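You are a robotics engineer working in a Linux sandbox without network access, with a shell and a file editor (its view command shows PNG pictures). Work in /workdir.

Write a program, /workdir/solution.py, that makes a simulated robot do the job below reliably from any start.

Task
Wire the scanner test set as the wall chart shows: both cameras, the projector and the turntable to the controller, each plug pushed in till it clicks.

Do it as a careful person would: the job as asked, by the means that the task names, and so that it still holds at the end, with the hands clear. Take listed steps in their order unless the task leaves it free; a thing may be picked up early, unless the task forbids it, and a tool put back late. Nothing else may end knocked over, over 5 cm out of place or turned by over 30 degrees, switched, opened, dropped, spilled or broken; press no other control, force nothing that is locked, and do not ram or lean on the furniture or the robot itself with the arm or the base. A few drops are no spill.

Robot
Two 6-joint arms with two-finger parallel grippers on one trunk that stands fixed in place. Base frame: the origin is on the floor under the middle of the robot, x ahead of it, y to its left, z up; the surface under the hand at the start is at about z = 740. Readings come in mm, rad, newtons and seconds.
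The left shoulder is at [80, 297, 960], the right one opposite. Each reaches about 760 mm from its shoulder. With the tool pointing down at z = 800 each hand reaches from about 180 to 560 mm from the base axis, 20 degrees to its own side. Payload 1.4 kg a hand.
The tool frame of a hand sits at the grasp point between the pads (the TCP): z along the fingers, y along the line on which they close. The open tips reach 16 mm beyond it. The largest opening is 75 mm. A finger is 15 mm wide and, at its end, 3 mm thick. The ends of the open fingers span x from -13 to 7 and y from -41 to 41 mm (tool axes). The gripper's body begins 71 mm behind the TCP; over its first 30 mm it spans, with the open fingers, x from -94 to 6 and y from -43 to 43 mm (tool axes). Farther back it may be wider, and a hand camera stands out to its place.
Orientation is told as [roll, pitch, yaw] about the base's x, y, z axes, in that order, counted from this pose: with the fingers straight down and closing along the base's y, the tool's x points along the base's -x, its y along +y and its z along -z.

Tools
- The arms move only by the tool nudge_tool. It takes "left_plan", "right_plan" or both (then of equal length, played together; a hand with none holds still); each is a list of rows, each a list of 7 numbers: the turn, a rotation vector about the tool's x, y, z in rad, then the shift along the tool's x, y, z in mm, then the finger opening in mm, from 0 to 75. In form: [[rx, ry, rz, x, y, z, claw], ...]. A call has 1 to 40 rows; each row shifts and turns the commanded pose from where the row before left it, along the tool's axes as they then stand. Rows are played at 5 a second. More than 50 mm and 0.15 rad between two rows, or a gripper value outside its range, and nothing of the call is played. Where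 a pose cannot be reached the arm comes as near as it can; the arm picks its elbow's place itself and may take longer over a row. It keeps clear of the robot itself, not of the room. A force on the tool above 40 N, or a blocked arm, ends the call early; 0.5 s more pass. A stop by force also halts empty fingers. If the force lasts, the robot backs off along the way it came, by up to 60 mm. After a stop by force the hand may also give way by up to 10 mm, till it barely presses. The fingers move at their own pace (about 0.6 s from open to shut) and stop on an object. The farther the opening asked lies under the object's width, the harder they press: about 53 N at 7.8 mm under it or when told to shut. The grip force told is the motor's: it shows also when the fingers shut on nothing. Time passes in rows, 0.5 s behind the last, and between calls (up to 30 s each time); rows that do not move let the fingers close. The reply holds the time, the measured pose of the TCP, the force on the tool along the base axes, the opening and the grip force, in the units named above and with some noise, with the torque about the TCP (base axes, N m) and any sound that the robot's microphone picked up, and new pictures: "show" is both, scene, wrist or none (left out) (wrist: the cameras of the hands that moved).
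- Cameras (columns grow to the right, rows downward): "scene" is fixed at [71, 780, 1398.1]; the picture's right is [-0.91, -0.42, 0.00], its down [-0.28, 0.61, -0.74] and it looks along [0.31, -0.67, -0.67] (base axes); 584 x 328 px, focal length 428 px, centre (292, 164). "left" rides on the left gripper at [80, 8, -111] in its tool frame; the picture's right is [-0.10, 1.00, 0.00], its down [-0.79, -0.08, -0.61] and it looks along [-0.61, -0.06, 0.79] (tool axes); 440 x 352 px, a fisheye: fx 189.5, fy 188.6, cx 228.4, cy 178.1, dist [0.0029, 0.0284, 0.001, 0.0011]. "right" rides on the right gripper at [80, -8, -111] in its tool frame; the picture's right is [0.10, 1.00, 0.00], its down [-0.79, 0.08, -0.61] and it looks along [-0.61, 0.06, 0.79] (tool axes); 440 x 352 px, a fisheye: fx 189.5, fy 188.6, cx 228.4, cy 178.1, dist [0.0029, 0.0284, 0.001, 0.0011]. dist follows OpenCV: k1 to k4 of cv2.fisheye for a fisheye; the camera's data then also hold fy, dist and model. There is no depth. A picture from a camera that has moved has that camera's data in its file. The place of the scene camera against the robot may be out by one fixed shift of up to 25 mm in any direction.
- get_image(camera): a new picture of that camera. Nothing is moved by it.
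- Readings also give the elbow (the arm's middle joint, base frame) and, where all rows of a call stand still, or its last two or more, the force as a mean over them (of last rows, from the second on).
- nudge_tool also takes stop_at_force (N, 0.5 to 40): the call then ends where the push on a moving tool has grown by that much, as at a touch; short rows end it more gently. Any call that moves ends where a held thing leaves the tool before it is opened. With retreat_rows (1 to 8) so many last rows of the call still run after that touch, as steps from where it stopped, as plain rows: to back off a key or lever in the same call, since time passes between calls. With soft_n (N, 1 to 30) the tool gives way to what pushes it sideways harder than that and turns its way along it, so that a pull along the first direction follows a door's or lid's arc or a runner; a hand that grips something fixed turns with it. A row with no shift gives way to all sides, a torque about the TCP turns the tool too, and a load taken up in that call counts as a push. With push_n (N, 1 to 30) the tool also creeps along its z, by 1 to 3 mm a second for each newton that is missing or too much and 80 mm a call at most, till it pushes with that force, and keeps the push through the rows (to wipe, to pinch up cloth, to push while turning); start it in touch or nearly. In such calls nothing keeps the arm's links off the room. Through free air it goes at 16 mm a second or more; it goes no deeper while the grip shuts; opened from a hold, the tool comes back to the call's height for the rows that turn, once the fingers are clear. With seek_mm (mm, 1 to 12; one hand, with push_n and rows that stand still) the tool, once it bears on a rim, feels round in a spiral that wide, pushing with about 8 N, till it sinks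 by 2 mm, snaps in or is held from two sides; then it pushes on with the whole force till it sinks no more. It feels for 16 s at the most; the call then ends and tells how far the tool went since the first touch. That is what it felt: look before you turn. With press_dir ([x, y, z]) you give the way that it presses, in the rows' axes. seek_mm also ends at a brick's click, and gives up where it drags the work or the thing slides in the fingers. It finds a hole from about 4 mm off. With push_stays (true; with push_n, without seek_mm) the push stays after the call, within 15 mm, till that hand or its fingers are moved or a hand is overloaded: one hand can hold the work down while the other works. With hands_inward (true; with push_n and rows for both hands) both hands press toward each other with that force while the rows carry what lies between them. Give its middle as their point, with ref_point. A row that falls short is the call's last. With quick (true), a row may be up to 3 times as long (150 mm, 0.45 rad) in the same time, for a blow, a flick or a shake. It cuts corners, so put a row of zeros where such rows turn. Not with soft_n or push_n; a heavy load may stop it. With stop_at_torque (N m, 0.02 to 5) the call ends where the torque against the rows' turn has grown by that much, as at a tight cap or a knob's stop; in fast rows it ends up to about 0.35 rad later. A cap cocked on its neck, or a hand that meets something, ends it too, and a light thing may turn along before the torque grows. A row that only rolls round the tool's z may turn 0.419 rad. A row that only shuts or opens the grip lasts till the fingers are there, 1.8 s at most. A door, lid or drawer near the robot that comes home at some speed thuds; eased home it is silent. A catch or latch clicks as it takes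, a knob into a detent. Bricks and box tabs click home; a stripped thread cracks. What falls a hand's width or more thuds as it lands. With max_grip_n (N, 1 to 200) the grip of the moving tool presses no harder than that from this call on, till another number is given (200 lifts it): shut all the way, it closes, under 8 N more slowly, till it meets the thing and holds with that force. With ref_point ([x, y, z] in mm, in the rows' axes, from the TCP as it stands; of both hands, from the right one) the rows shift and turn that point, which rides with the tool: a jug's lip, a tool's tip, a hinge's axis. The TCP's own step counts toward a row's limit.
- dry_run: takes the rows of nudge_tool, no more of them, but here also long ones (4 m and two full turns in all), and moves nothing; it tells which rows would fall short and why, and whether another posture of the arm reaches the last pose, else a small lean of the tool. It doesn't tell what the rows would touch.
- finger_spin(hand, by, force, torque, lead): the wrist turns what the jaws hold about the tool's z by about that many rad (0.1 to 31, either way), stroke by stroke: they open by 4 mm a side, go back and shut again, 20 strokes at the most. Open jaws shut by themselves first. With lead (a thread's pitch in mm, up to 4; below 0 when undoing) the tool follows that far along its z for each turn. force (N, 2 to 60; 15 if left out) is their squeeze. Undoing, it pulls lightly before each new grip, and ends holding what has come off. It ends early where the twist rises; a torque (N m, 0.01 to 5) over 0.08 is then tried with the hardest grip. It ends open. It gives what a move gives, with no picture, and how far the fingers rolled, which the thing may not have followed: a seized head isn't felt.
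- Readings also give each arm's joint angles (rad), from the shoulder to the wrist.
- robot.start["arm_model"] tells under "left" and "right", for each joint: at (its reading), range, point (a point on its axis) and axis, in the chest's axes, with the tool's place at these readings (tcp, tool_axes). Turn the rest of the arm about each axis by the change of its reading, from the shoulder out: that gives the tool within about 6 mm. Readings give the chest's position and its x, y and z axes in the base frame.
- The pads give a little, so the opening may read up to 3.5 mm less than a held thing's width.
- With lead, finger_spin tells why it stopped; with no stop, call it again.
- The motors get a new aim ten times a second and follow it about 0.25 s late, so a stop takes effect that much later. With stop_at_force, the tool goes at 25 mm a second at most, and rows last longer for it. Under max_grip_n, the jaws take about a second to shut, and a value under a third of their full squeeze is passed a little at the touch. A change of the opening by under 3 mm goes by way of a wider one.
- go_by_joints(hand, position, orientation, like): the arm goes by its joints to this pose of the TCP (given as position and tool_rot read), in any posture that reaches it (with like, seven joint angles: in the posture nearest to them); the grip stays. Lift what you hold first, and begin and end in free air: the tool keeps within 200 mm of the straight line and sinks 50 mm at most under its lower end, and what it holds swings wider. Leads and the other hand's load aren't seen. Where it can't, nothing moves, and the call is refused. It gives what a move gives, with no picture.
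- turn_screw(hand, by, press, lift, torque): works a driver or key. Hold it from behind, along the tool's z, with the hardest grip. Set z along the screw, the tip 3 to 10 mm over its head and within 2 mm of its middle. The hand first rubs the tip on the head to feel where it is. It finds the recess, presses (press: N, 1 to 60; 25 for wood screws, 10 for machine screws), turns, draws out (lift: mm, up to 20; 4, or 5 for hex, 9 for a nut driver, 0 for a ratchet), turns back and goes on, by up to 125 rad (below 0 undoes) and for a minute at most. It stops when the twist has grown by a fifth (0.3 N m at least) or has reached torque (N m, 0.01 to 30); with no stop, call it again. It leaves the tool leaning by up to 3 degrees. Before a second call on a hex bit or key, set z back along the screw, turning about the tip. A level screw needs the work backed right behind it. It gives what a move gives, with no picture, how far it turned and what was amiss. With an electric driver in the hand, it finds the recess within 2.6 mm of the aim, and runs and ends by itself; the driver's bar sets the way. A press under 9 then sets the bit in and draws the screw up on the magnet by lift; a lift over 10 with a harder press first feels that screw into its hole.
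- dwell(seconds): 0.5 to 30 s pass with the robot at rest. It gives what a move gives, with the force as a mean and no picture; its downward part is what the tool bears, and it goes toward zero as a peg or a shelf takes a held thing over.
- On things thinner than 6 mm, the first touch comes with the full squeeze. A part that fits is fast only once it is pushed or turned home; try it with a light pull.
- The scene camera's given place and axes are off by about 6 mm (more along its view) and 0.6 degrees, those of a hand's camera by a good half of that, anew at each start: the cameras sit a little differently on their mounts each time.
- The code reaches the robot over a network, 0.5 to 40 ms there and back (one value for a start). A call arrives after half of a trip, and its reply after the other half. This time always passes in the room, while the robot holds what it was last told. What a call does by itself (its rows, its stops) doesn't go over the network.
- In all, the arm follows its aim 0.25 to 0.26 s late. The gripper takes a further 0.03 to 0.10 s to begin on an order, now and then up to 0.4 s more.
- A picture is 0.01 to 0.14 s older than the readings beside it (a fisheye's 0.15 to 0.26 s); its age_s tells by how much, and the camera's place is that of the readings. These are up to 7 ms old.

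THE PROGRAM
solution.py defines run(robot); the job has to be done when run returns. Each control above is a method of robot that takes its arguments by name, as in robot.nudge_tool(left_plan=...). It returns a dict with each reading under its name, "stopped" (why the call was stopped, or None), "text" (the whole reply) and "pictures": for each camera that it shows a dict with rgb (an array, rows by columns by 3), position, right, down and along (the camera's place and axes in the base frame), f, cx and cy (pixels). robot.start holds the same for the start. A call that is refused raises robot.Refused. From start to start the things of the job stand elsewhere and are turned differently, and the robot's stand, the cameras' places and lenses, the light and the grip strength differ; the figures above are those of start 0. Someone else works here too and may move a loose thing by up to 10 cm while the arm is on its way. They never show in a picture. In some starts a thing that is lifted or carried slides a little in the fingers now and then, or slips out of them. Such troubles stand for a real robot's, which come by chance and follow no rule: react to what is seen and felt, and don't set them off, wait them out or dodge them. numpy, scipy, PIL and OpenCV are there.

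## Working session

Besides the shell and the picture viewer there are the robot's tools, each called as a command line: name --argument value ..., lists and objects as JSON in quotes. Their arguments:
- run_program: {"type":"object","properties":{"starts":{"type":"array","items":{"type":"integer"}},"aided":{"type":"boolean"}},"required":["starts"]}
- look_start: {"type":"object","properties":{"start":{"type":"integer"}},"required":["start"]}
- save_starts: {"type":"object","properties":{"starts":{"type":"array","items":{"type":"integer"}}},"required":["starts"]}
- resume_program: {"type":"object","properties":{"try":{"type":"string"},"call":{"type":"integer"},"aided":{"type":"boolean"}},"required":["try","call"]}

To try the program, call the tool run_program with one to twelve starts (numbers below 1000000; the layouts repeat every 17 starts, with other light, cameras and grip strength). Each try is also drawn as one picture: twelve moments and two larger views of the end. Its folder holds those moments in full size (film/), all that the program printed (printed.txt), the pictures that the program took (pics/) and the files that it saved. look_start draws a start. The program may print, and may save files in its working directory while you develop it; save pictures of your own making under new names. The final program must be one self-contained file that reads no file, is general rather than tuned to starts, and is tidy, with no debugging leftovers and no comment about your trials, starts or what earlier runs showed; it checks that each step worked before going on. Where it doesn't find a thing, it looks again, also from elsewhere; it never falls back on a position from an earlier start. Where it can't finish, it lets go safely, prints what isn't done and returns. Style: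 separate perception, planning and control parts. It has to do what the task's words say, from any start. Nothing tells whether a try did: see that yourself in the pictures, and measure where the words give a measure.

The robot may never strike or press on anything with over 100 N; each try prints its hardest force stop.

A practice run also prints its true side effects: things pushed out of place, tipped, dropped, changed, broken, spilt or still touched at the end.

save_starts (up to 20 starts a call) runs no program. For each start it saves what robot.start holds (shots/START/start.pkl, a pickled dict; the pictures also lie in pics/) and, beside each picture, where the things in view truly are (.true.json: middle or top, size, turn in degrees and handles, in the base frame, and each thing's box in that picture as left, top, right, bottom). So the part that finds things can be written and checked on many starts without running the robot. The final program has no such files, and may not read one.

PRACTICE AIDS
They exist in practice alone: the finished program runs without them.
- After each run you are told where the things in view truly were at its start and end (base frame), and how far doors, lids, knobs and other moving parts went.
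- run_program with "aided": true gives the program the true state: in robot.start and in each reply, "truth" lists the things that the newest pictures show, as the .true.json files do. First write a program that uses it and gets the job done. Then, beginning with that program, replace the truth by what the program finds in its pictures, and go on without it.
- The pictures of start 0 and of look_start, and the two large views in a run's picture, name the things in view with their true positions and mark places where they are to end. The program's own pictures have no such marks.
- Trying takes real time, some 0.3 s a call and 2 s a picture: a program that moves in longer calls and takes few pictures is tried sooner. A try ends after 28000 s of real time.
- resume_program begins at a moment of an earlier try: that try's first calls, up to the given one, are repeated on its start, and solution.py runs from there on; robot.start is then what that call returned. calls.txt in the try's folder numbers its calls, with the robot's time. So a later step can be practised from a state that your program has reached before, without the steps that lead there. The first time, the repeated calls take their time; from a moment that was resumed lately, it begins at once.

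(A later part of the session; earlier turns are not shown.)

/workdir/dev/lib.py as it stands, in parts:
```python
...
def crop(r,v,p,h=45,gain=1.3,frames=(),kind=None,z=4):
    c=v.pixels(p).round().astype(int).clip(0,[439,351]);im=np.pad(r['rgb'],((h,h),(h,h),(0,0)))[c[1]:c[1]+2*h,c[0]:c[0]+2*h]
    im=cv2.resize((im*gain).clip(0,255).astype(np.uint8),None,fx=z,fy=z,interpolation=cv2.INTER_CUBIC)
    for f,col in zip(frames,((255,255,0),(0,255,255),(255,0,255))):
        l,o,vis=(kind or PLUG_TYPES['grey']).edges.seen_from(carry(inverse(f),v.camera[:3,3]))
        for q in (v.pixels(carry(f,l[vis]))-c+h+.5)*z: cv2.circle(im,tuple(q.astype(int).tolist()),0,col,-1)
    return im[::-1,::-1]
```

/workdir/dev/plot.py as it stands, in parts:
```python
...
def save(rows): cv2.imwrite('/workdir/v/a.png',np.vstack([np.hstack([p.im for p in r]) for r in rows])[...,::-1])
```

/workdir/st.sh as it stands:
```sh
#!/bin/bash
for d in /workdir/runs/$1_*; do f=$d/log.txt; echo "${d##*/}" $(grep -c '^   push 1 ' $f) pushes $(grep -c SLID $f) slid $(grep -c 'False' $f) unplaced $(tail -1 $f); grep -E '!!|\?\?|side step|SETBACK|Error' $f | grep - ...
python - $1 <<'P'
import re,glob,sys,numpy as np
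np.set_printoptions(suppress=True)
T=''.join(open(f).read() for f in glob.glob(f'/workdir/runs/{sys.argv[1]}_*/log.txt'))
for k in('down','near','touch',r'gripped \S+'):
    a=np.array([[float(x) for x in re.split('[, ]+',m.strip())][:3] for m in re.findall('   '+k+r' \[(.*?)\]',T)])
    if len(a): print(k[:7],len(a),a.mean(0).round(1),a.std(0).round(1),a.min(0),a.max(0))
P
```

run_program --starts '[88,89,90,91]' --aided true

```text
start 88: the program ran to its end; ended at 493 s after 465 calls; force stops 0; side effects: none; picture: runs/028_start88/film.png
truly, at the start (base frame, mm): green data lead middle [280.0, 108.0, 743.0]; green data plug middle [404.0, -40.0, 748.0], turned -81.0 degrees; green data plug middle [352.0, 288.0, 748.0], turned -81.0 degrees; grey trigger lead middle [297.0, 57.0, 744.0]; grey trigger plug middle [377.0, 9.0, 748.0], turned -73.0 degrees; grey trigger plug middle [340.0, 141.0, 748.0], turned -73.0 degrees; red drive lead middle [345.0, -250.0, 744.0]; red drive plug middle [418.0, -192.0, 748.0], turned -98.0 degrees; red drive plug middle [398.0, -326.0, 748.0], turned -98.0 degrees; green data lead middle [266.0, -307.0, 743.0]; green data plug middle [328.0, -125.0, 748.0], turned -78.0 degrees; green data plug middle [397.0, -450.0, 748.0], turned -78.0 degrees; small turntable middle [513.0, -295.0, 787.0], turned -94.0 degrees; fringe projector middle [513.0, 147.0, 795.0], turned -82.0 degrees; black camera middle [510.0, -436.0, 795.0], turned -97.0 degrees; scan controller middle [529.0, -80.0, 784.0], turned -90.0 degrees
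truly, at the end (base frame, mm): green data lead middle [348.0, 96.0, 758.0]; green data plug middle [459.0, -52.0, 780.0], turned -90.0 degrees; green data plug middle [448.0, 270.0, 780.0], turned -73.0 degrees; grey trigger lead middle [384.0, 64.0, 774.0]; grey trigger plug middle [456.0, 3.0, 780.0], turned -90.0 degrees; grey trigger plug middle [442.0, 136.0, 780.0], turned -82.0 degrees; red drive lead middle [384.0, -223.0, 774.0]; red drive plug middle [457.0, -164.0, 780.0], turned -91.0 degrees; red drive plug middle [441.0, -290.0, 780.0], turned -94.0 degrees; green data lead middle [346.0, -261.0, 758.0]; green data plug middle [459.0, -108.0, 780.0], turned -90.0 degrees; green data plug middle [440.0, -428.0, 780.0], turned -97.0 degrees; black camera middle [510.0, -436.0, 795.0], turned -97.0 degrees; small turntable middle [513.0, -295.0, 787.0], turned -94.0 degrees; red camera middle [515.0, 291.0, 795.0], turned -73.0 degrees; fringe projector middle [513.0, 147.0, 795.0], turned -82.0 degrees
green plug for CAM A on the red camera: it slid in the fingers
All eight plugs are home.

start 89: the program ran to its end; ended at 445 s after 430 calls; force stops 0; side effects: none; picture: runs/028_start89/film.png
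truly, at the start (base frame, mm): green data lead middle [275.0, 293.0, 743.0]; green data plug middle [393.0, 141.0, 748.0], turned -83.0 degrees; green data plug middle [352.0, 470.0, 748.0], turned -83.0 degrees; grey trigger lead middle [317.0, 279.0, 744.0]; grey trigger plug middle [384.0, 215.0, 748.0], turned -87.0 degrees; grey trigger plug middle [377.0, 351.0, 748.0], turned -87.0 degrees; red drive lead middle [312.0, -71.0, 744.0]; red drive plug middle [363.0, 6.0, 748.0], turned -81.0 degrees; red drive plug middle [386.0, -128.0, 748.0], turned -80.0 degrees; green data lead middle [266.0, -79.0, 743.0]; green data plug middle [390.0, 68.0, 748.0], turned -100.0 degrees; green data plug middle [335.0, -259.0, 748.0], turned -100.0 degrees; fringe projector middle [510.0, 342.0, 795.0], turned -81.0 degrees; small turntable middle [522.0, -95.0, 787.0], turned -95.0 degrees; scan controller middle [529.0, 120.0, 784.0], turned -90.0 degrees; red camera middle [520.0, 492.0, 795.0], turned -86.0 degrees
truly, at the end (base frame, mm): green data lead middle [359.0, 315.0, 758.0]; green data plug middle [459.0, 148.0, 780.0], turned -90.0 degrees; green data plug middle [449.0, 487.0, 780.0], turned -86.0 degrees; grey trigger lead middle [382.0, 261.0, 774.0]; grey trigger plug middle [456.0, 203.0, 780.0], turned -89.0 degrees; grey trigger plug middle [438.0, 331.0, 780.0], turned -81.0 degrees; red drive lead middle [388.0, -24.0, 773.0]; red drive plug middle [457.0, 36.0, 780.0], turned -90.0 degrees; red drive plug middle [450.0, -90.0, 780.0], turned -94.0 degrees; green data lead middle [365.0, -82.0, 758.0]; green data plug middle [459.0, 92.0, 780.0], turned -90.0 degrees; green data plug middle [452.0, -245.0, 780.0], turned -81.0 degrees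; fringe projector middle [510.0, 342.0, 795.0], turned -81.0 degrees; red camera middle [520.0, 492.0, 795.0], turned -86.0 degrees; black camera middle [522.0, -234.0, 795.0], turned -81.0 degrees; camera lens middle [340.0, -615.0, 765.0], turned -90.0 degrees
All eight plugs are home.

start 90: the program ran to its end; ended at 441 s after 416 calls; force stops 0; side effects: none; picture: runs/028_start90/film.png
truly, at the start (base frame, mm): green data lead middle [356.0, 149.0, 743.0]; green data plug middle [475.0, -22.0, 748.0], turned -85.0 degrees; green data plug middle [447.0, 309.0, 748.0], turned -85.0 degrees; grey trigger lead middle [374.0, 66.0, 744.0]; grey trigger plug middle [462.0, 34.0, 748.0], turned -63.0 degrees; grey trigger plug middle [401.0, 155.0, 748.0], turned -63.0 degrees; red drive lead middle [387.0, -193.0, 744.0]; red drive plug middle [441.0, -118.0, 748.0], turned -83.0 degrees; red drive plug middle [459.0, -253.0, 748.0], turned -83.0 degrees; green data lead middle [289.0, -188.0, 743.0]; green data plug middle [391.0, -25.0, 748.0], turned -91.0 degrees; green data plug middle [383.0, -356.0, 748.0], turned -91.0 degrees; fringe projector middle [554.0, 197.0, 795.0], turned -89.0 degrees; small turntable middle [574.0, -237.0, 787.0], turned -83.0 degrees; scan controller middle [579.0, -30.0, 784.0], turned -90.0 degrees; red camera middle [571.0, 334.0, 795.0], turned -81.0 degrees
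truly, at the end (base frame, mm): green data lead middle [398.0, 166.0, 758.0]; green data plug middle [509.0, -3.0, 780.0], turned -89.0 degrees; green data plug middle [502.0, 323.0, 780.0], turned -81.0 degrees; grey trigger lead middle [432.0, 121.0, 775.0]; grey trigger plug middle [507.0, 53.0, 780.0], turned -90.0 degrees; grey trigger plug middle [481.0, 196.0, 780.0], turned -89.0 degrees; red drive lead middle [442.0, -183.0, 775.0]; red drive plug middle [508.0, -115.0, 780.0], turned -89.0 degrees; red drive plug middle [502.0, -246.0, 780.0], turned -83.0 degrees; green data lead middle [399.0, -217.0, 758.0]; green data plug middle [509.0, -59.0, 780.0], turned -89.0 degrees; green data plug middle [490.0, -378.0, 780.0], turned -90.0 degrees; black camera middle [561.0, -379.0, 795.0], turned -90.0 degrees; red camera middle [571.0, 334.0, 795.0], turned -81.0 degrees; small turntable middle [574.0, -237.0, 787.0], turned -83.0 degrees; fringe projector middle [554.0, 197.0, 795.0], turned -89.0 degrees
All eight plugs are home.

start 91: the program ran to its end; ended at 402 s after 383 calls; force stops 0; side effects: none; picture: runs/028_start91/film.png
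truly, at the start (base frame, mm): green data lead middle [307.0, 162.0, 743.0]; green data plug middle [432.0, 15.0, 748.0], turned -80.0 degrees; green data plug middle [375.0, 342.0, 748.0], turned -80.0 degrees; grey trigger lead middle [378.0, 152.0, 744.0]; grey trigger plug middle [432.0, 76.0, 748.0], turned -98.0 degrees; grey trigger plug middle [450.0, 211.0, 748.0], turned -98.0 degrees; red drive lead middle [349.0, -159.0, 745.0]; red drive plug middle [411.0, -89.0, 748.0], turned -89.0 degrees; red drive plug middle [413.0, -226.0, 748.0], turned -88.0 degrees; green data lead middle [344.0, -201.0, 743.0]; green data plug middle [446.0, -38.0, 748.0], turned -91.0 degrees; green data plug middle [437.0, -370.0, 748.0], turned -91.0 degrees; small turntable middle [563.0, -251.0, 787.0], turned -102.0 degrees; fringe projector middle [559.0, 174.0, 795.0], turned -94.0 degrees; scan controller middle [565.0, -24.0, 784.0], turned -89.0 degrees; black camera middle [569.0, -387.0, 795.0], turned -85.0 degrees
truly, at the end (base frame, mm): green data lead middle [406.0, 171.0, 758.0]; green data plug middle [505.0, 8.0, 780.0], turned -93.0 degrees; green data plug middle [509.0, 330.0, 780.0], turned -90.0 degrees; grey trigger lead middle [429.0, 121.0, 774.0]; grey trigger plug middle [506.0, 63.0, 780.0], turned -92.0 degrees; grey trigger plug middle [487.0, 179.0, 780.0], turned -94.0 degrees; red drive lead middle [431.0, -163.0, 774.0]; red drive plug middle [498.0, -104.0, 780.0], turned -93.0 degrees; red drive plug middle [492.0, -237.0, 780.0], turned -101.0 degrees; green data lead middle [412.0, -223.0, 760.0]; green data plug middle [502.0, -49.0, 780.0], turned -92.0 degrees; green data plug middle [498.0, -394.0, 780.0], turned -85.0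 degrees; black camera middle [569.0, -387.0, 795.0], turned -85.0 degrees; red camera middle [579.0, 330.0, 795.0], turned -90.0 degrees; small turntable middle [563.0, -251.0, 787.0], turned -102.0 degrees; fringe projector middle [559.0, 174.0, 795.0], turned -94.0 degrees
All eight plugs are home.
```

```bash
cd /workdir; ./st.sh 028 | head -12; sed -i "s/<'019'/<'028'/" dev/p1.py; python dev/p1.py | awk '{print}' | cut -c5-200 | grep -E 'start91|^[0-9 ]+$'; cp dev/final_b.py solution.py
```

```text
028_start88 16 pushes 1 slid 0 unplaced real 733 cpu 43
   SETBACK it slid in the fingers
028_start89 15 pushes 0 slid 0 unplaced real 655 cpu 28
028_start90 16 pushes 0 slid 0 unplaced real 665 cpu 31
028_start91 14 pushes 0 slid 0 unplaced real 626 cpu 30
down 35 [ 0.  -0.1  0.4] [1.  0.9 0.7] [-2.5 -1.9 -0.7] [2.3 1.5 2.4]
near 63 [-5.8  0.2 -0.8] [1.2 1.1 0.6] [-12.4  -2.4  -2.3] [-3.5  2.2  0.9]
touch 61 [-1.6  0.3 -0.7] [0.9 0.8 0.7] [-3.4 -1.9 -2.3] [0.5 2.3 1.7]
gripped 35 [-0.7  0.  -0.3] [1.  0.  0.7] [-2.9  0.  -3.1] [2.2 0.  0.6]
2
start91 grey  controlle 0 False touch [-2.4  1.  -1.4] err [-2.8  0.5  1.4] [2.2, 2.2, 2.9, 3.0, 3.7, 4.5, 5.1, 5.6, 6.1, 6.4, 7.7, 13.2, 22.1, 23.7, 23.9] [1.4, 2.0, -2.0, 0.0, 0.0, 5.0]
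start91 grey  projector 0 False touch [-1.9  0.4 -0.3] err [ 0.2  0.4 -0.7] [0.5, 0.4, 0.6, 1.3, 2.0, 2.6, 3.3] [0.3, 0.3, 2.5, 0.0, 1.0, -0.0]
start91 green controlle 0 False touch [-2.2 -0.2 -0.9] err [0.5 0.8 0.5] [-0.1, 0.4, 0.9, 1.3, 2.3, 2.9, 3.5] [0.6, 5.1, 0.5, -0.0, 1.0, 1.0]
start91 green black cam 0 False touch [-1.  -0.1 -0.9] err [ 0.1 -0.9  0.8] [-0.1, -0.1, 0.4, 0.4, 1.3, 2.0, 2.7] [0.1, -0.2, 5.0, 0.0, 0.0, 1.0]
start91 green controlle 0 False touch [-2.4  1.3 -1.5] err [ 0.5 -0.8 -0.5] [-0.5, 0.4, 0.5, 1.1, 2.0, 2.6, 3.0] [0.1, -3.8, -0.5, 0.0, 1.0, -1.0]
start91 green red camer 0 False touch [-0.6  1.  -0.7] err [-0.5  0.6 -0.2] [0.5, 0.8, 0.9, 1.4, 2.2, 2.9, 3.6] [0.5, 1.5, -5.5, 0.0, 1.0, -1.0]
```

run_program --starts '[213,214,215,216,217,218,219,220,221,222,223,224]'

```text
start 213: the program ran to its end; ended at 339 s after 320 calls; force stops 0; side effects: none; picture: runs/029_start213/film.png
truly, at the start (base frame, mm): green data lead middle [272.0, 231.0, 743.0]; green data plug middle [346.0, 53.0, 748.0], turned -98.0 degrees; green data plug middle [392.0, 381.0, 748.0], turned -98.0 degrees; grey trigger lead middle [302.0, 191.0, 744.0]; grey trigger plug middle [359.0, 118.0, 748.0], turned -95.0 degrees; grey trigger plug middle [371.0, 253.0, 748.0], turned -95.0 degrees; red drive lead middle [318.0, -134.0, 744.0]; red drive plug middle [392.0, -78.0, 748.0], turned -100.0 degrees; red drive plug middle [368.0, -212.0, 748.0], turned -100.0 degrees; green data lead middle [231.0, -145.0, 743.0]; green data plug middle [346.0, 10.0, 748.0], turned -96.0 degrees; green data plug middle [311.0, -321.0, 748.0], turned -96.0 degrees; fringe projector middle [516.0, 233.0, 795.0], turned -81.0 degrees; scan controller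 middle [518.0, 15.0, 784.0], turned -95.0 degrees; small turntable middle [506.0, -206.0, 787.0], turned -89.0 degrees; red camera middle [511.0, 374.0, 795.0], turned -91.0 degrees
truly, at the end (base frame, mm): green data lead middle [346.0, 216.0, 758.0]; green data plug middle [450.0, 49.0, 780.0], turned -95.0 degrees; green data plug middle [440.0, 375.0, 780.0], turned -92.0 degrees; grey trigger lead middle [380.0, 160.0, 773.0]; grey trigger plug middle [452.0, 104.0, 780.0], turned -93.0 degrees; grey trigger plug middle [445.0, 222.0, 780.0], turned -81.0 degrees; red drive lead middle [376.0, -133.0, 775.0]; red drive plug middle [439.0, -63.0, 780.0], turned -94.0 degrees; red drive plug middle [434.0, -206.0, 780.0], turned -89.0 degrees; green data lead middle [352.0, -166.0, 758.0]; green data plug middle [445.0, -8.0, 780.0], turned -94.0 degrees; green data plug middle [454.0, -326.0, 780.0], turned -88.0 degrees; red camera middle [511.0, 374.0, 795.0], turned -91.0 degrees; black camera middle [525.0, -325.0, 795.0], turned -89.0 degrees; fringe projector middle [516.0, 233.0, 795.0], turned -81.0 degrees; small turntable middle [506.0, -206.0, 787.0], turned -89.0 degrees
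All eight plugs are home.

start 214: the program ran to its end; ended at 381 s after 353 calls; force stops 0; side effects: none; picture: runs/029_start214/film.png
truly, at the start (base frame, mm): green data lead middle [233.0, 235.0, 743.0]; green data plug middle [324.0, 65.0, 748.0], turned -93.0 degrees; green data plug middle [339.0, 396.0, 748.0], turned -93.0 degrees; grey trigger lead middle [297.0, 208.0, 744.0]; grey trigger plug middle [354.0, 135.0, 748.0], turned -95.0 degrees; grey trigger plug middle [367.0, 270.0, 748.0], turned -95.0 degrees; red drive lead middle [309.0, -92.0, 744.0]; red drive plug middle [387.0, -42.0, 748.0], turned -105.0 degrees; red drive plug middle [352.0, -174.0, 748.0], turned -105.0 degrees; green data lead middle [289.0, -156.0, 743.0]; green data plug middle [388.0, 9.0, 748.0], turned -91.0 degrees; green data plug middle [385.0, -323.0, 748.0], turned -91.0 degrees; fringe projector middle [506.0, 300.0, 795.0], turned -93.0 degrees; scan controller middle [516.0, 76.0, 784.0], turned -90.0 degrees; red camera middle [509.0, 415.0, 795.0], turned -90.0 degrees; small turntable middle [518.0, -146.0, 787.0], turned -97.0 degrees
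truly, at the end (base frame, mm): green data lead middle [338.0, 260.0, 758.0]; green data plug middle [445.0, 104.0, 780.0], turned -90.0 degrees; green data plug middle [438.0, 415.0, 780.0], turned -91.0 degrees; grey trigger lead middle [377.0, 232.0, 775.0]; grey trigger plug middle [444.0, 161.0, 780.0], turned -91.0 degrees; grey trigger plug middle [434.0, 304.0, 780.0], turned -92.0 degrees; red drive lead middle [379.0, -69.0, 773.0]; red drive plug middle [443.0, -7.0, 780.0], turned -91.0 degrees; red drive plug middle [446.0, -137.0, 780.0], turned -97.0 degrees; green data lead middle [345.0, -115.0, 757.0]; green data plug middle [445.0, 48.0, 780.0], turned -90.0 degrees; green data plug middle [436.0, -283.0, 780.0], turned -91.0 degrees; red camera middle [509.0, 415.0, 795.0], turned -90.0 degrees; fringe projector middle [506.0, 300.0, 795.0], turned -93.0 degrees; black camera middle [507.0, -286.0, 795.0], turned -92.0 degrees; camera lens middle [340.0, -665.0, 765.0], turned -90.0 degrees
All eight plugs are home.

start 215: the program ran to its end; ended at 319 s after 289 calls; force stops 0; side effects: none; picture: runs/029_start215/film.png
truly, at the start (base frame, mm): green data lead middle [316.0, 276.0, 743.0]; green data plug middle [394.0, 99.0, 748.0], turned -97.0 degrees; green data plug middle [433.0, 429.0, 748.0], turned -97.0 degrees; grey trigger lead middle [364.0, 212.0, 744.0]; grey trigger plug middle [446.0, 167.0, 748.0], turned -72.0 degrees; grey trigger plug middle [404.0, 296.0, 748.0], turned -72.0 degrees; red drive lead middle [362.0, -76.0, 744.0]; red drive plug middle [416.0, 0.0, 748.0], turned -82.0 degrees; red drive plug middle [434.0, -135.0, 748.0], turned -82.0 degrees; green data lead middle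 [336.0, -117.0, 743.0]; green data plug middle [419.0, 57.0, 748.0], turned -85.0 degrees; green data plug middle [449.0, -274.0, 748.0], turned -85.0 degrees; fringe projector middle [570.0, 284.0, 795.0], turned -97.0 degrees; small turntable middle [557.0, -136.0, 787.0], turned -85.0 degrees; scan controller middle [562.0, 65.0, 784.0], turned -92.0 degrees; red camera middle [573.0, 421.0, 795.0], turned -90.0 degrees
truly, at the end (base frame, mm): green data lead middle [397.0, 260.0, 758.0]; green data plug middle [492.0, 96.0, 780.0], turned -92.0 degrees; green data plug middle [503.0, 420.0, 780.0], turned -89.0 degrees; grey trigger lead middle [433.0, 226.0, 774.0]; grey trigger plug middle [493.0, 152.0, 780.0], turned -93.0 degrees; grey trigger plug middle [497.0, 292.0, 779.0], turned -95.0 degrees; red drive lead middle [421.0, -80.0, 774.0]; red drive plug middle [486.0, -16.0, 780.0], turned -92.0 degrees; red drive plug middle [485.0, -142.0, 780.0], turned -85.0 degrees; green data lead middle [401.0, -124.0, 757.0]; green data plug middle [490.0, 40.0, 780.0], turned -92.0 degrees; green data plug middle [505.0, -279.0, 780.0], turned -83.0 degrees; red camera middle [573.0, 421.0, 795.0], turned -89.0 degrees; fringe projector middle [570.0, 284.0, 795.0], turned -97.0 degrees; black camera middle [575.0, -271.0, 795.0], turned -84.0 degrees; camera lens middle [390.0, -665.0, 765.0], turned -90.0 degrees
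All eight plugs are home.

start 216: the program ran to its end; ended at 386 s after 356 calls; force stops 0; side effects: none; picture: runs/029_start216/film.png
truly, at the start (base frame, mm): green data lead middle [236.0, 211.0, 743.0]; green data plug middle [343.0, 50.0, 748.0], turned -87.0 degrees; green data plug middle [326.0, 382.0, 748.0], turned -87.0 degrees; grey trigger lead middle [315.0, 210.0, 744.0]; grey trigger plug middle [352.0, 125.0, 748.0], turned -109.0 degrees; grey trigger plug middle [398.0, 253.0, 748.0], turned -109.0 degrees; red drive lead middle [322.0, -100.0, 744.0]; red drive plug middle [411.0, -72.0, 748.0], turned -120.0 degrees; red drive plug middle [343.0, -190.0, 748.0], turned -120.0 degrees; green data lead middle [247.0, -172.0, 743.0]; green data plug middle [333.0, 1.0, 748.0], turned -86.0 degrees; green data plug middle [357.0, -330.0, 748.0], turned -86.0 degrees; fringe projector middle [520.0, 225.0, 795.0], turned -95.0 degrees; small turntable middle [502.0, -190.0, 787.0], turned -90.0 degrees; scan controller middle [529.0, 20.0, 784.0], turned -90.0 degrees; red camera middle [522.0, 364.0, 795.0], turned -86.0 degrees
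truly, at the end (base frame, mm): green data lead middle [350.0, 200.0, 758.0]; green data plug middle [458.0, 48.0, 780.0], turned -90.0 degrees; green data plug middle [452.0, 360.0, 780.0], turned -86.0 degrees; grey trigger lead middle [388.0, 169.0, 774.0]; grey trigger plug middle [456.0, 104.0, 780.0], turned -90.0 degrees; grey trigger plug middle [447.0, 232.0, 780.0], turned -95.0 degrees; red drive lead middle [379.0, -124.0, 774.0]; red drive plug middle [457.0, -64.0, 780.0], turned -90.0 degrees; red drive plug middle [430.0, -190.0, 780.0], turned -90.0 degrees; green data lead middle [359.0, -174.0, 758.0]; green data plug middle [458.0, -8.0, 780.0], turned -90.0 degrees; green data plug middle [451.0, -345.0, 780.0], turned -93.0 degrees; red camera middle [522.0, 364.0, 795.0], turned -86.0 degrees; black camera middle [521.0, -349.0, 795.0], turned -94.0 degrees; fringe projector middle [520.0, 225.0, 795.0], turned -95.0 degrees; small turntable middle [502.0, -190.0, 787.0], turned -90.0 degrees
All eight plugs are home.

start 217: the program ran to its end; ended at 375 s after 340 calls; force stops 0; side effects: none; picture: runs/029_start217/film.png
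truly, at the start (base frame, mm): green data lead middle [248.0, 211.0, 743.0]; green data plug middle [307.0, 28.0, 748.0], turned -103.0 degrees; green data plug middle [380.0, 352.0, 748.0], turned -103.0 degrees; grey trigger lead middle [335.0, 254.0, 744.0]; grey trigger plug middle [358.0, 163.0, 748.0], turned -119.0 degrees; grey trigger plug middle [424.0, 282.0, 748.0], turned -119.0 degrees; red drive lead middle [332.0, -174.0, 744.0]; red drive plug middle [403.0, -114.0, 748.0], turned -97.0 degrees; red drive plug middle [386.0, -249.0, 748.0], turned -97.0 degrees; green data lead middle [283.0, -151.0, 743.0]; green data plug middle [403.0, 20.0, 748.0], turned -98.0 degrees; green data plug middle [359.0, -309.0, 748.0], turned -97.0 degrees; small turntable middle [513.0, -198.0, 787.0], turned -87.0 degrees; scan controller middle [507.0, 24.0, 784.0], turned -91.0 degrees; fringe projector middle [527.0, 243.0, 795.0], turned -94.0 degrees; black camera middle [523.0, -318.0, 795.0], turned -94.0 degrees
truly, at the end (base frame, mm): green data lead middle [349.0, 220.0, 758.0]; green data plug middle [438.0, 55.0, 781.0], turned -92.0 degrees; green data plug middle [459.0, 380.0, 780.0], turned -90.0 degrees; grey trigger lead middle [384.0, 184.0, 775.0]; grey trigger plug middle [438.0, 111.0, 780.0], turned -92.0 degrees; grey trigger plug middle [455.0, 248.0, 780.0], turned -94.0 degrees; red drive lead middle [377.0, -131.0, 775.0]; red drive plug middle [433.0, -57.0, 780.0], turned -91.0 degrees; red drive plug middle [440.0, -202.0, 780.0], turned -87.0 degrees; green data lead middle [343.0, -176.0, 758.0]; green data plug middle [436.0, -1.0, 780.0], turned -92.0 degrees; green data plug middle [453.0, -314.0, 780.0], turned -92.0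 degrees; black camera middle [523.0, -318.0, 795.0], turned -94.0 degrees; red camera middle [529.0, 380.0, 795.0], turned -90.0 degrees; small turntable middle [513.0, -198.0, 787.0], turned -87.0 degrees; fringe projector middle [527.0, 243.0, 795.0], turned -94.0 degrees
All eight plugs are home.

start 218: the program ran to its end; ended at 371 s after 343 calls; force stops 0; side effects: none; picture: runs/029_start218/film.png
truly, at the start (base frame, mm): green data lead middle [256.0, 202.0, 741.0]; green data plug middle [324.0, 23.0, 748.0], turned -99.0 degrees; green data plug middle [381.0, 349.0, 748.0], turned -100.0 degrees; grey trigger lead middle [367.0, 150.0, 744.0]; grey trigger plug middle [450.0, 106.0, 748.0], turned -71.0 degrees; grey trigger plug middle [406.0, 235.0, 748.0], turned -71.0 degrees; red drive lead middle [343.0, -152.0, 744.0]; red drive plug middle [389.0, -71.0, 748.0], turned -77.0 degrees; red drive plug middle [420.0, -204.0, 748.0], turned -77.0 degrees; green data lead middle [326.0, -133.0, 743.0]; green data plug middle [457.0, 9.0, 748.0], turned -103.0 degrees; green data plug middle [387.0, -316.0, 748.0], turned -102.0 degrees; fringe projector middle [574.0, 224.0, 795.0], turned -92.0 degrees; scan controller middle [569.0, 23.0, 784.0], turned -85.0 degrees; small turntable middle [572.0, -186.0, 787.0], turned -92.0 degrees; red camera middle [578.0, 382.0, 795.0], turned -90.0 degrees
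truly, at the end (base frame, mm): green data lead middle [411.0, 211.0, 758.0]; green data plug middle [496.0, 45.0, 780.0], turned -85.0 degrees; green data plug middle [508.0, 382.0, 780.0], turned -90.0 degrees; grey trigger lead middle [431.0, 163.0, 775.0]; grey trigger plug middle [489.0, 100.0, 780.0], turned -85.0 degrees; grey trigger plug middle [501.0, 226.0, 780.0], turned -92.0 degrees; red drive lead middle [435.0, -126.0, 773.0]; red drive plug middle [504.0, -67.0, 780.0], turned -86.0 degrees; red drive plug middle [500.0, -184.0, 780.0], turned -91.0 degrees; green data lead middle [406.0, -180.0, 758.0]; green data plug middle [501.0, -11.0, 780.0], turned -85.0 degrees; green data plug middle [508.0, -341.0, 780.0], turned -89.0 degrees; red camera middle [578.0, 382.0, 795.0], turned -90.0 degrees; black camera middle [579.0, -340.0, 795.0], turned -90.0 degrees; fringe projector middle [574.0, 224.0, 795.0], turned -92.0 degrees; small turntable middle [572.0, -186.0, 787.0], turned -92.0 degrees
All eight plugs are home.

start 219: the program ran to its end; ended at 368 s after 338 calls; force stops 0; side effects: none; picture: runs/029_start219/film.png
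truly, at the start (base frame, mm): green data lead middle [297.0, 220.0, 743.0]; green data plug middle [396.0, 55.0, 748.0], turned -90.0 degrees; green data plug middle [394.0, 387.0, 748.0], turned -90.0 degrees; grey trigger lead middle [330.0, 240.0, 744.0]; grey trigger plug middle [373.0, 157.0, 748.0], turned -106.0 degrees; grey trigger plug middle [411.0, 288.0, 748.0], turned -106.0 degrees; red drive lead middle [304.0, -148.0, 744.0]; red drive plug middle [351.0, -67.0, 748.0], turned -77.0 degrees; red drive plug middle [381.0, -200.0, 748.0], turned -77.0 degrees; green data lead middle [268.0, -145.0, 743.0]; green data plug middle [414.0, -18.0, 748.0], turned -108.0 degrees; green data plug middle [309.0, -333.0, 748.0], turned -108.0 degrees; fringe projector middle [515.0, 235.0, 795.0], turned -89.0 degrees; scan controller middle [521.0, 24.0, 784.0], turned -92.0 degrees; small turntable middle [503.0, -175.0, 787.0], turned -90.0 degrees; red camera middle [522.0, 364.0, 795.0], turned -90.0 degrees
truly, at the end (base frame, mm): green data lead middle [347.0, 211.0, 759.0]; green data plug middle [452.0, 54.0, 780.0], turned -92.0 degrees; green data plug middle [451.0, 364.0, 780.0], turned -91.0 degrees; grey trigger lead middle [381.0, 172.0, 774.0]; grey trigger plug middle [451.0, 110.0, 780.0], turned -91.0 degrees; grey trigger plug middle [442.0, 234.0, 780.0], turned -90.0 degrees; red drive lead middle [373.0, -114.0, 774.0]; red drive plug middle [447.0, -58.0, 780.0], turned -92.0 degrees; red drive plug middle [431.0, -176.0, 780.0], turned -90.0 degrees; green data lead middle [362.0, -171.0, 758.0]; green data plug middle [450.0, -3.0, 780.0], turned -92.0 degrees; green data plug middle [458.0, -340.0, 780.0], turned -89.0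 degrees; red camera middle [522.0, 364.0, 795.0], turned -90.0 degrees; black camera middle [529.0, -340.0, 795.0], turned -90.0 degrees; fringe projector middle [515.0, 235.0, 795.0], turned -89.0 degrees; small turntable middle [503.0, -175.0, 787.0], turned -90.0 degrees
grey plug for LIGHT on the projector: it slid in the fingers
All eight plugs are home.

start 220: the program ran to its end; ended at 319 s after 290 calls; force stops 0; side effects: none; picture: runs/029_start220/film.png
truly, at the start (base frame, mm): green data lead middle [269.0, 87.0, 743.0]; green data plug middle [378.0, -73.0, 748.0], turned -86.0 degrees; green data plug middle [356.0, 259.0, 748.0], turned -86.0 degrees; grey trigger lead middle [394.0, 127.0, 744.0]; grey trigger plug middle [464.0, 66.0, 748.0], turned -84.0 degrees; grey trigger plug middle [450.0, 202.0, 748.0], turned -84.0 degrees; red drive lead middle [340.0, -239.0, 744.0]; red drive plug middle [413.0, -182.0, 748.0], turned -99.0 degrees; red drive plug middle [392.0, -316.0, 748.0], turned -99.0 degrees; green data lead middle [322.0, -289.0, 743.0]; green data plug middle [424.0, -125.0, 748.0], turned -91.0 degrees; green data plug middle [417.0, -457.0, 748.0], turned -91.0 degrees; small turntable middle [578.0, -302.0, 787.0], turned -90.0 degrees; scan controller middle [572.0, -84.0, 784.0], turned -90.0 degrees; fringe projector middle [566.0, 133.0, 795.0], turned -87.0 degrees; black camera middle [572.0, -442.0, 795.0], turned -90.0 degrees
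truly, at the end (base frame, mm): green data lead middle [397.0, 96.0, 758.0]; green data plug middle [501.0, -56.0, 780.0], turned -90.0 degrees; green data plug middle [503.0, 261.0, 780.0], turned -81.0 degrees; grey trigger lead middle [431.0, 62.0, 775.0]; grey trigger plug middle [499.0, 0.0, 780.0], turned -90.0 degrees; grey trigger plug middle [494.0, 128.0, 780.0], turned -87.0 degrees; red drive lead middle [439.0, -236.0, 774.0]; red drive plug middle [499.0, -168.0, 780.0], turned -90.0 degrees; red drive plug middle [505.0, -303.0, 780.0], turned -90.0 degrees; green data lead middle [405.0, -277.0, 758.0]; green data plug middle [501.0, -112.0, 780.0], turned -90.0 degrees; green data plug middle [502.0, -442.0, 780.0], turned -90.0 degrees; black camera middle [573.0, -442.0, 795.0], turned -90.0 degrees; small turntable middle [578.0, -302.0, 787.0], turned -89.0 degrees; red camera middle [573.0, 273.0, 795.0], turned -80.0 degrees; fringe projector middle [566.0, 133.0, 795.0], turned -87.0 degrees
All eight plugs are home.

start 221: the program ran to its end; ended at 364 s after 323 calls; force stops 0; side effects: none; picture: runs/029_start221/film.png
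truly, at the start (base frame, mm): green data lead middle [253.0, 310.0, 743.0]; green data plug middle [355.0, 146.0, 748.0], turned -89.0 degrees; green data plug middle [347.0, 478.0, 748.0], turned -89.0 degrees; grey trigger lead middle [347.0, 279.0, 744.0]; grey trigger plug middle [410.0, 210.0, 748.0], turned -91.0 degrees; grey trigger plug middle [411.0, 346.0, 748.0], turned -91.0 degrees; red drive lead middle [310.0, -44.0, 744.0]; red drive plug middle [371.0, 26.0, 748.0], turned -88.0 degrees; red drive plug middle [375.0, -110.0, 748.0], turned -88.0 degrees; green data lead middle [235.0, -33.0, 743.0]; green data plug middle [370.0, 104.0, 748.0], turned -104.0 degrees; green data plug middle [290.0, -218.0, 748.0], turned -104.0 degrees; fringe projector middle [524.0, 327.0, 795.0], turned -96.0 degrees; small turntable middle [525.0, -97.0, 787.0], turned -85.0 degrees; scan controller middle [520.0, 127.0, 784.0], turned -89.0 degrees; red camera middle [511.0, 469.0, 795.0], turned -101.0 degrees
truly, at the end (base frame, mm): green data lead middle [353.0, 324.0, 758.0]; green data plug middle [450.0, 155.0, 780.0], turned -90.0 degrees; green data plug middle [442.0, 481.0, 780.0], turned -100.0 degrees; grey trigger lead middle [384.0, 275.0, 775.0]; grey trigger plug middle [447.0, 210.0, 780.0], turned -89.0 degrees; grey trigger plug middle [452.0, 334.0, 780.0], turned -96.0 degrees; red drive lead middle [391.0, -34.0, 776.0]; red drive plug middle [449.0, 42.0, 780.0], turned -89.0 degrees; red drive plug middle [453.0, -103.0, 780.0], turned -85.0 degrees; green data lead middle [362.0, -73.0, 758.0]; green data plug middle [450.0, 98.0, 780.0], turned -89.0 degrees; green data plug middle [458.0, -241.0, 780.0], turned -88.0 degrees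; red camera middle [512.0, 469.0, 795.0], turned -100.0 degrees; fringe projector middle [524.0, 327.0, 795.0], turned -96.0 degrees; black camera middle [529.0, -240.0, 795.0], turned -90.0 degrees; camera lens middle [340.0, -615.0, 765.0], turned -90.0 degrees
All eight plugs are home.

start 222: the program ran to its end; ended at 351 s after 320 calls; force stops 0; side effects: none; picture: runs/029_start222/film.png
truly, at the start (base frame, mm): green data lead middle [308.0, 272.0, 743.0]; green data plug middle [402.0, 103.0, 748.0], turned -91.0 degrees; green data plug middle [410.0, 435.0, 748.0], turned -91.0 degrees; grey trigger lead middle [365.0, 214.0, 744.0]; grey trigger plug middle [450.0, 176.0, 748.0], turned -67.0 degrees; grey trigger plug middle [397.0, 302.0, 748.0], turned -67.0 degrees; red drive lead middle [368.0, -68.0, 744.0]; red drive plug middle [448.0, -21.0, 748.0], turned -107.0 degrees; red drive plug middle [408.0, -152.0, 748.0], turned -107.0 degrees; green data lead middle [280.0, -128.0, 743.0]; green data plug middle [336.0, 56.0, 748.0], turned -76.0 degrees; green data plug middle [416.0, -266.0, 748.0], turned -76.0 degrees; fringe projector middle [558.0, 290.0, 795.0], turned -91.0 degrees; scan controller middle [568.0, 73.0, 784.0], turned -86.0 degrees; small turntable middle [563.0, -126.0, 787.0], turned -89.0 degrees; red camera middle [557.0, 429.0, 795.0], turned -92.0 degrees
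truly, at the end (base frame, mm): green data lead middle [399.0, 262.0, 758.0]; green data plug middle [496.0, 96.0, 780.0], turned -86.0 degrees; green data plug middle [486.0, 431.0, 780.0], turned -92.0 degrees; grey trigger lead middle [426.0, 219.0, 775.0]; grey trigger plug middle [490.0, 151.0, 780.0], turned -87.0 degrees; grey trigger plug middle [486.0, 291.0, 780.0], turned -90.0 degrees; red drive lead middle [429.0, -73.0, 773.0]; red drive plug middle [502.0, -16.0, 780.0], turned -87.0 degrees; red drive plug middle [491.0, -127.0, 780.0], turned -89.0 degrees; green data lead middle [382.0, -102.0, 758.0]; green data plug middle [500.0, 40.0, 780.0], turned -86.0 degrees; green data plug middle [490.0, -246.0, 780.0], turned -93.0 degrees; red camera middle [557.0, 429.0, 795.0], turned -92.0 degrees; fringe projector middle [558.0, 290.0, 795.0], turned -91.0 degrees; black camera middle [561.0, -249.0, 795.0], turned -93.0 degrees; camera lens middle [390.0, -665.0, 765.0], turned -90.0 degrees
All eight plugs are home.

start 223: the program ran to its end; ended at 324 s after 288 calls; force stops 0; side effects: none; picture: runs/029_start223/film.png
truly, at the start (base frame, mm): green data lead middle [344.0, 263.0, 743.0]; green data plug middle [430.0, 90.0, 748.0], turned -94.0 degrees; green data plug middle [455.0, 421.0, 748.0], turned -94.0 degrees; grey trigger lead middle [368.0, 186.0, 744.0]; grey trigger plug middle [446.0, 135.0, 748.0], turned -77.0 degrees; grey trigger plug middle [414.0, 267.0, 748.0], turned -77.0 degrees; red drive lead middle [361.0, -68.0, 744.0]; red drive plug middle [441.0, -21.0, 748.0], turned -107.0 degrees; red drive plug middle [403.0, -151.0, 748.0], turned -107.0 degrees; green data lead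 middle [304.0, -129.0, 743.0]; green data plug middle [376.0, 50.0, 748.0], turned -81.0 degrees; green data plug middle [427.0, -278.0, 748.0], turned -81.0 degrees; fringe projector middle [573.0, 283.0, 795.0], turned -89.0 degrees; scan controller middle [566.0, 73.0, 784.0], turned -85.0 degrees; red camera middle [572.0, 411.0, 795.0], turned -87.0 degrees; small turntable middle [572.0, -149.0, 787.0], turned -82.0 degrees
truly, at the end (base frame, mm): green data lead middle [395.0, 247.0, 758.0]; green data plug middle [494.0, 95.0, 780.0], turned -85.0 degrees; green data plug middle [502.0, 407.0, 780.0], turned -87.0 degrees; grey trigger lead middle [430.0, 215.0, 774.0]; grey trigger plug middle [487.0, 150.0, 780.0], turned -85.0 degrees; grey trigger plug middle [500.0, 282.0, 780.0], turned -89.0 degrees; red drive lead middle [440.0, -94.0, 776.0]; red drive plug middle [502.0, -17.0, 780.0], turned -84.0 degrees; red drive plug middle [500.0, -160.0, 780.0], turned -82.0 degrees; green data lead middle [406.0, -133.0, 758.0]; green data plug middle [499.0, 39.0, 780.0], turned -85.0 degrees; green data plug middle [504.0, -299.0, 780.0], turned -91.0 degrees; red camera middle [572.0, 411.0, 795.0], turned -87.0 degrees; fringe projector middle [573.0, 283.0, 795.0], turned -89.0 degrees; black camera middle [575.0, -301.0, 795.0], turned -92.0 degrees; camera lens middle [390.0, -665.0, 765.0], turned -90.0 degrees
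All eight plugs are home.

start 224: the program ran to its end; ended at 355 s after 337 calls; force stops 0; side effects: none; picture: runs/029_start224/film.png
truly, at the start (base frame, mm): green data lead middle [280.0, 108.0, 743.0]; green data plug middle [404.0, -40.0, 748.0], turned -81.0 degrees; green data plug middle [352.0, 288.0, 748.0], turned -81.0 degrees; grey trigger lead middle [297.0, 57.0, 744.0]; grey trigger plug middle [377.0, 9.0, 748.0], turned -73.0 degrees; grey trigger plug middle [340.0, 141.0, 748.0], turned -73.0 degrees; red drive lead middle [345.0, -250.0, 744.0]; red drive plug middle [418.0, -192.0, 748.0], turned -98.0 degrees; red drive plug middle [398.0, -326.0, 748.0], turned -98.0 degrees; green data lead middle [266.0, -307.0, 743.0]; green data plug middle [328.0, -125.0, 748.0], turned -78.0 degrees; green data plug middle [397.0, -450.0, 748.0], turned -78.0 degrees; small turntable middle [513.0, -295.0, 787.0], turned -94.0 degrees; scan controller middle [529.0, -80.0, 784.0], turned -90.0 degrees; fringe projector middle [513.0, 147.0, 795.0], turned -82.0 degrees; black camera middle [510.0, -436.0, 795.0], turned -97.0 degrees
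truly, at the end (base frame, mm): green data lead middle [348.0, 96.0, 759.0]; green data plug middle [458.0, -53.0, 780.0], turned -90.0 degrees; green data plug middle [448.0, 270.0, 780.0], turned -73.0 degrees; grey trigger lead middle [384.0, 64.0, 774.0]; grey trigger plug middle [456.0, 3.0, 780.0], turned -89.0 degrees; grey trigger plug middle [442.0, 136.0, 780.0], turned -82.0 degrees; red drive lead middle [383.0, -223.0, 774.0]; red drive plug middle [457.0, -164.0, 780.0], turned -90.0 degrees; red drive plug middle [441.0, -290.0, 780.0], turned -94.0 degrees; green data lead middle [346.0, -260.0, 758.0]; green data plug middle [458.0, -108.0, 780.0], turned -90.0 degrees; green data plug middle [440.0, -427.0, 781.0], turned -98.0 degrees; black camera middle [510.0, -436.0, 795.0], turned -97.0 degrees; small turntable middle [513.0, -295.0, 787.0], turned -94.0 degrees; red camera middle [516.0, 290.0, 795.0], turned -73.0 degrees; fringe projector middle [513.0, 147.0, 795.0], turned -82.0 degrees
All eight plugs are home.
```

```bash
cd /workdir; cmp solution.py runs/029_start224/solution.py && echo same; for d in runs/029_*; do echo -n "$(basename $d) snaps $(grep -c -i snap $d/calls.txt) stops $(grep -c -i -E 'stopped|blocked' $d/calls.txt); "; done; echo; tail -3 runs/029_start219/calls.txt | cut -c1-160
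python - <<'E'
import glob,numpy as np
from PIL import Image,ImageDraw
tiles=[]
for d in sorted(glob.glob('runs/029_*')):
    row=[]
    for s in('left','right'):
        f=sorted(glob.glob(d+f'/pics/*{s}.png'))[-1]
        im=Image.open(f).convert('RGB').rotate(180).crop((20,70,420,270));ImageDraw.Draw(im).text((4,4),d[-3:]+' '+s,fill='yellow');row.append(np.array(im))
    tiles.append(np.hstack(row))
Image.fromarray(np.vstack([np.hstack(tiles[i:i+2]) for i in range(0,12,2)])).save('v/final29.png')
E
```

```text
same
029_start213 snaps 0 stops 0; 029_start214 snaps 0 stops 0; 029_start215 snaps 0 stops 0; 029_start216 snaps 0 stops 0; 029_start217 snaps 0 stops 0; 029_start218 snaps 0 stops 0; 029_start219 snaps 0 stops 0; 029_start220 snaps 0 stops 0; 029_start221 snaps 0 stops 0; 029_start222 snaps 0 stops 0; 029_start223 snaps 0 stops 0; 029_start224 snaps 0 stops 0; 
336 363.8 s get_image
337 366.9 s nudge_tool
338 367.6 s go_by_joints
```

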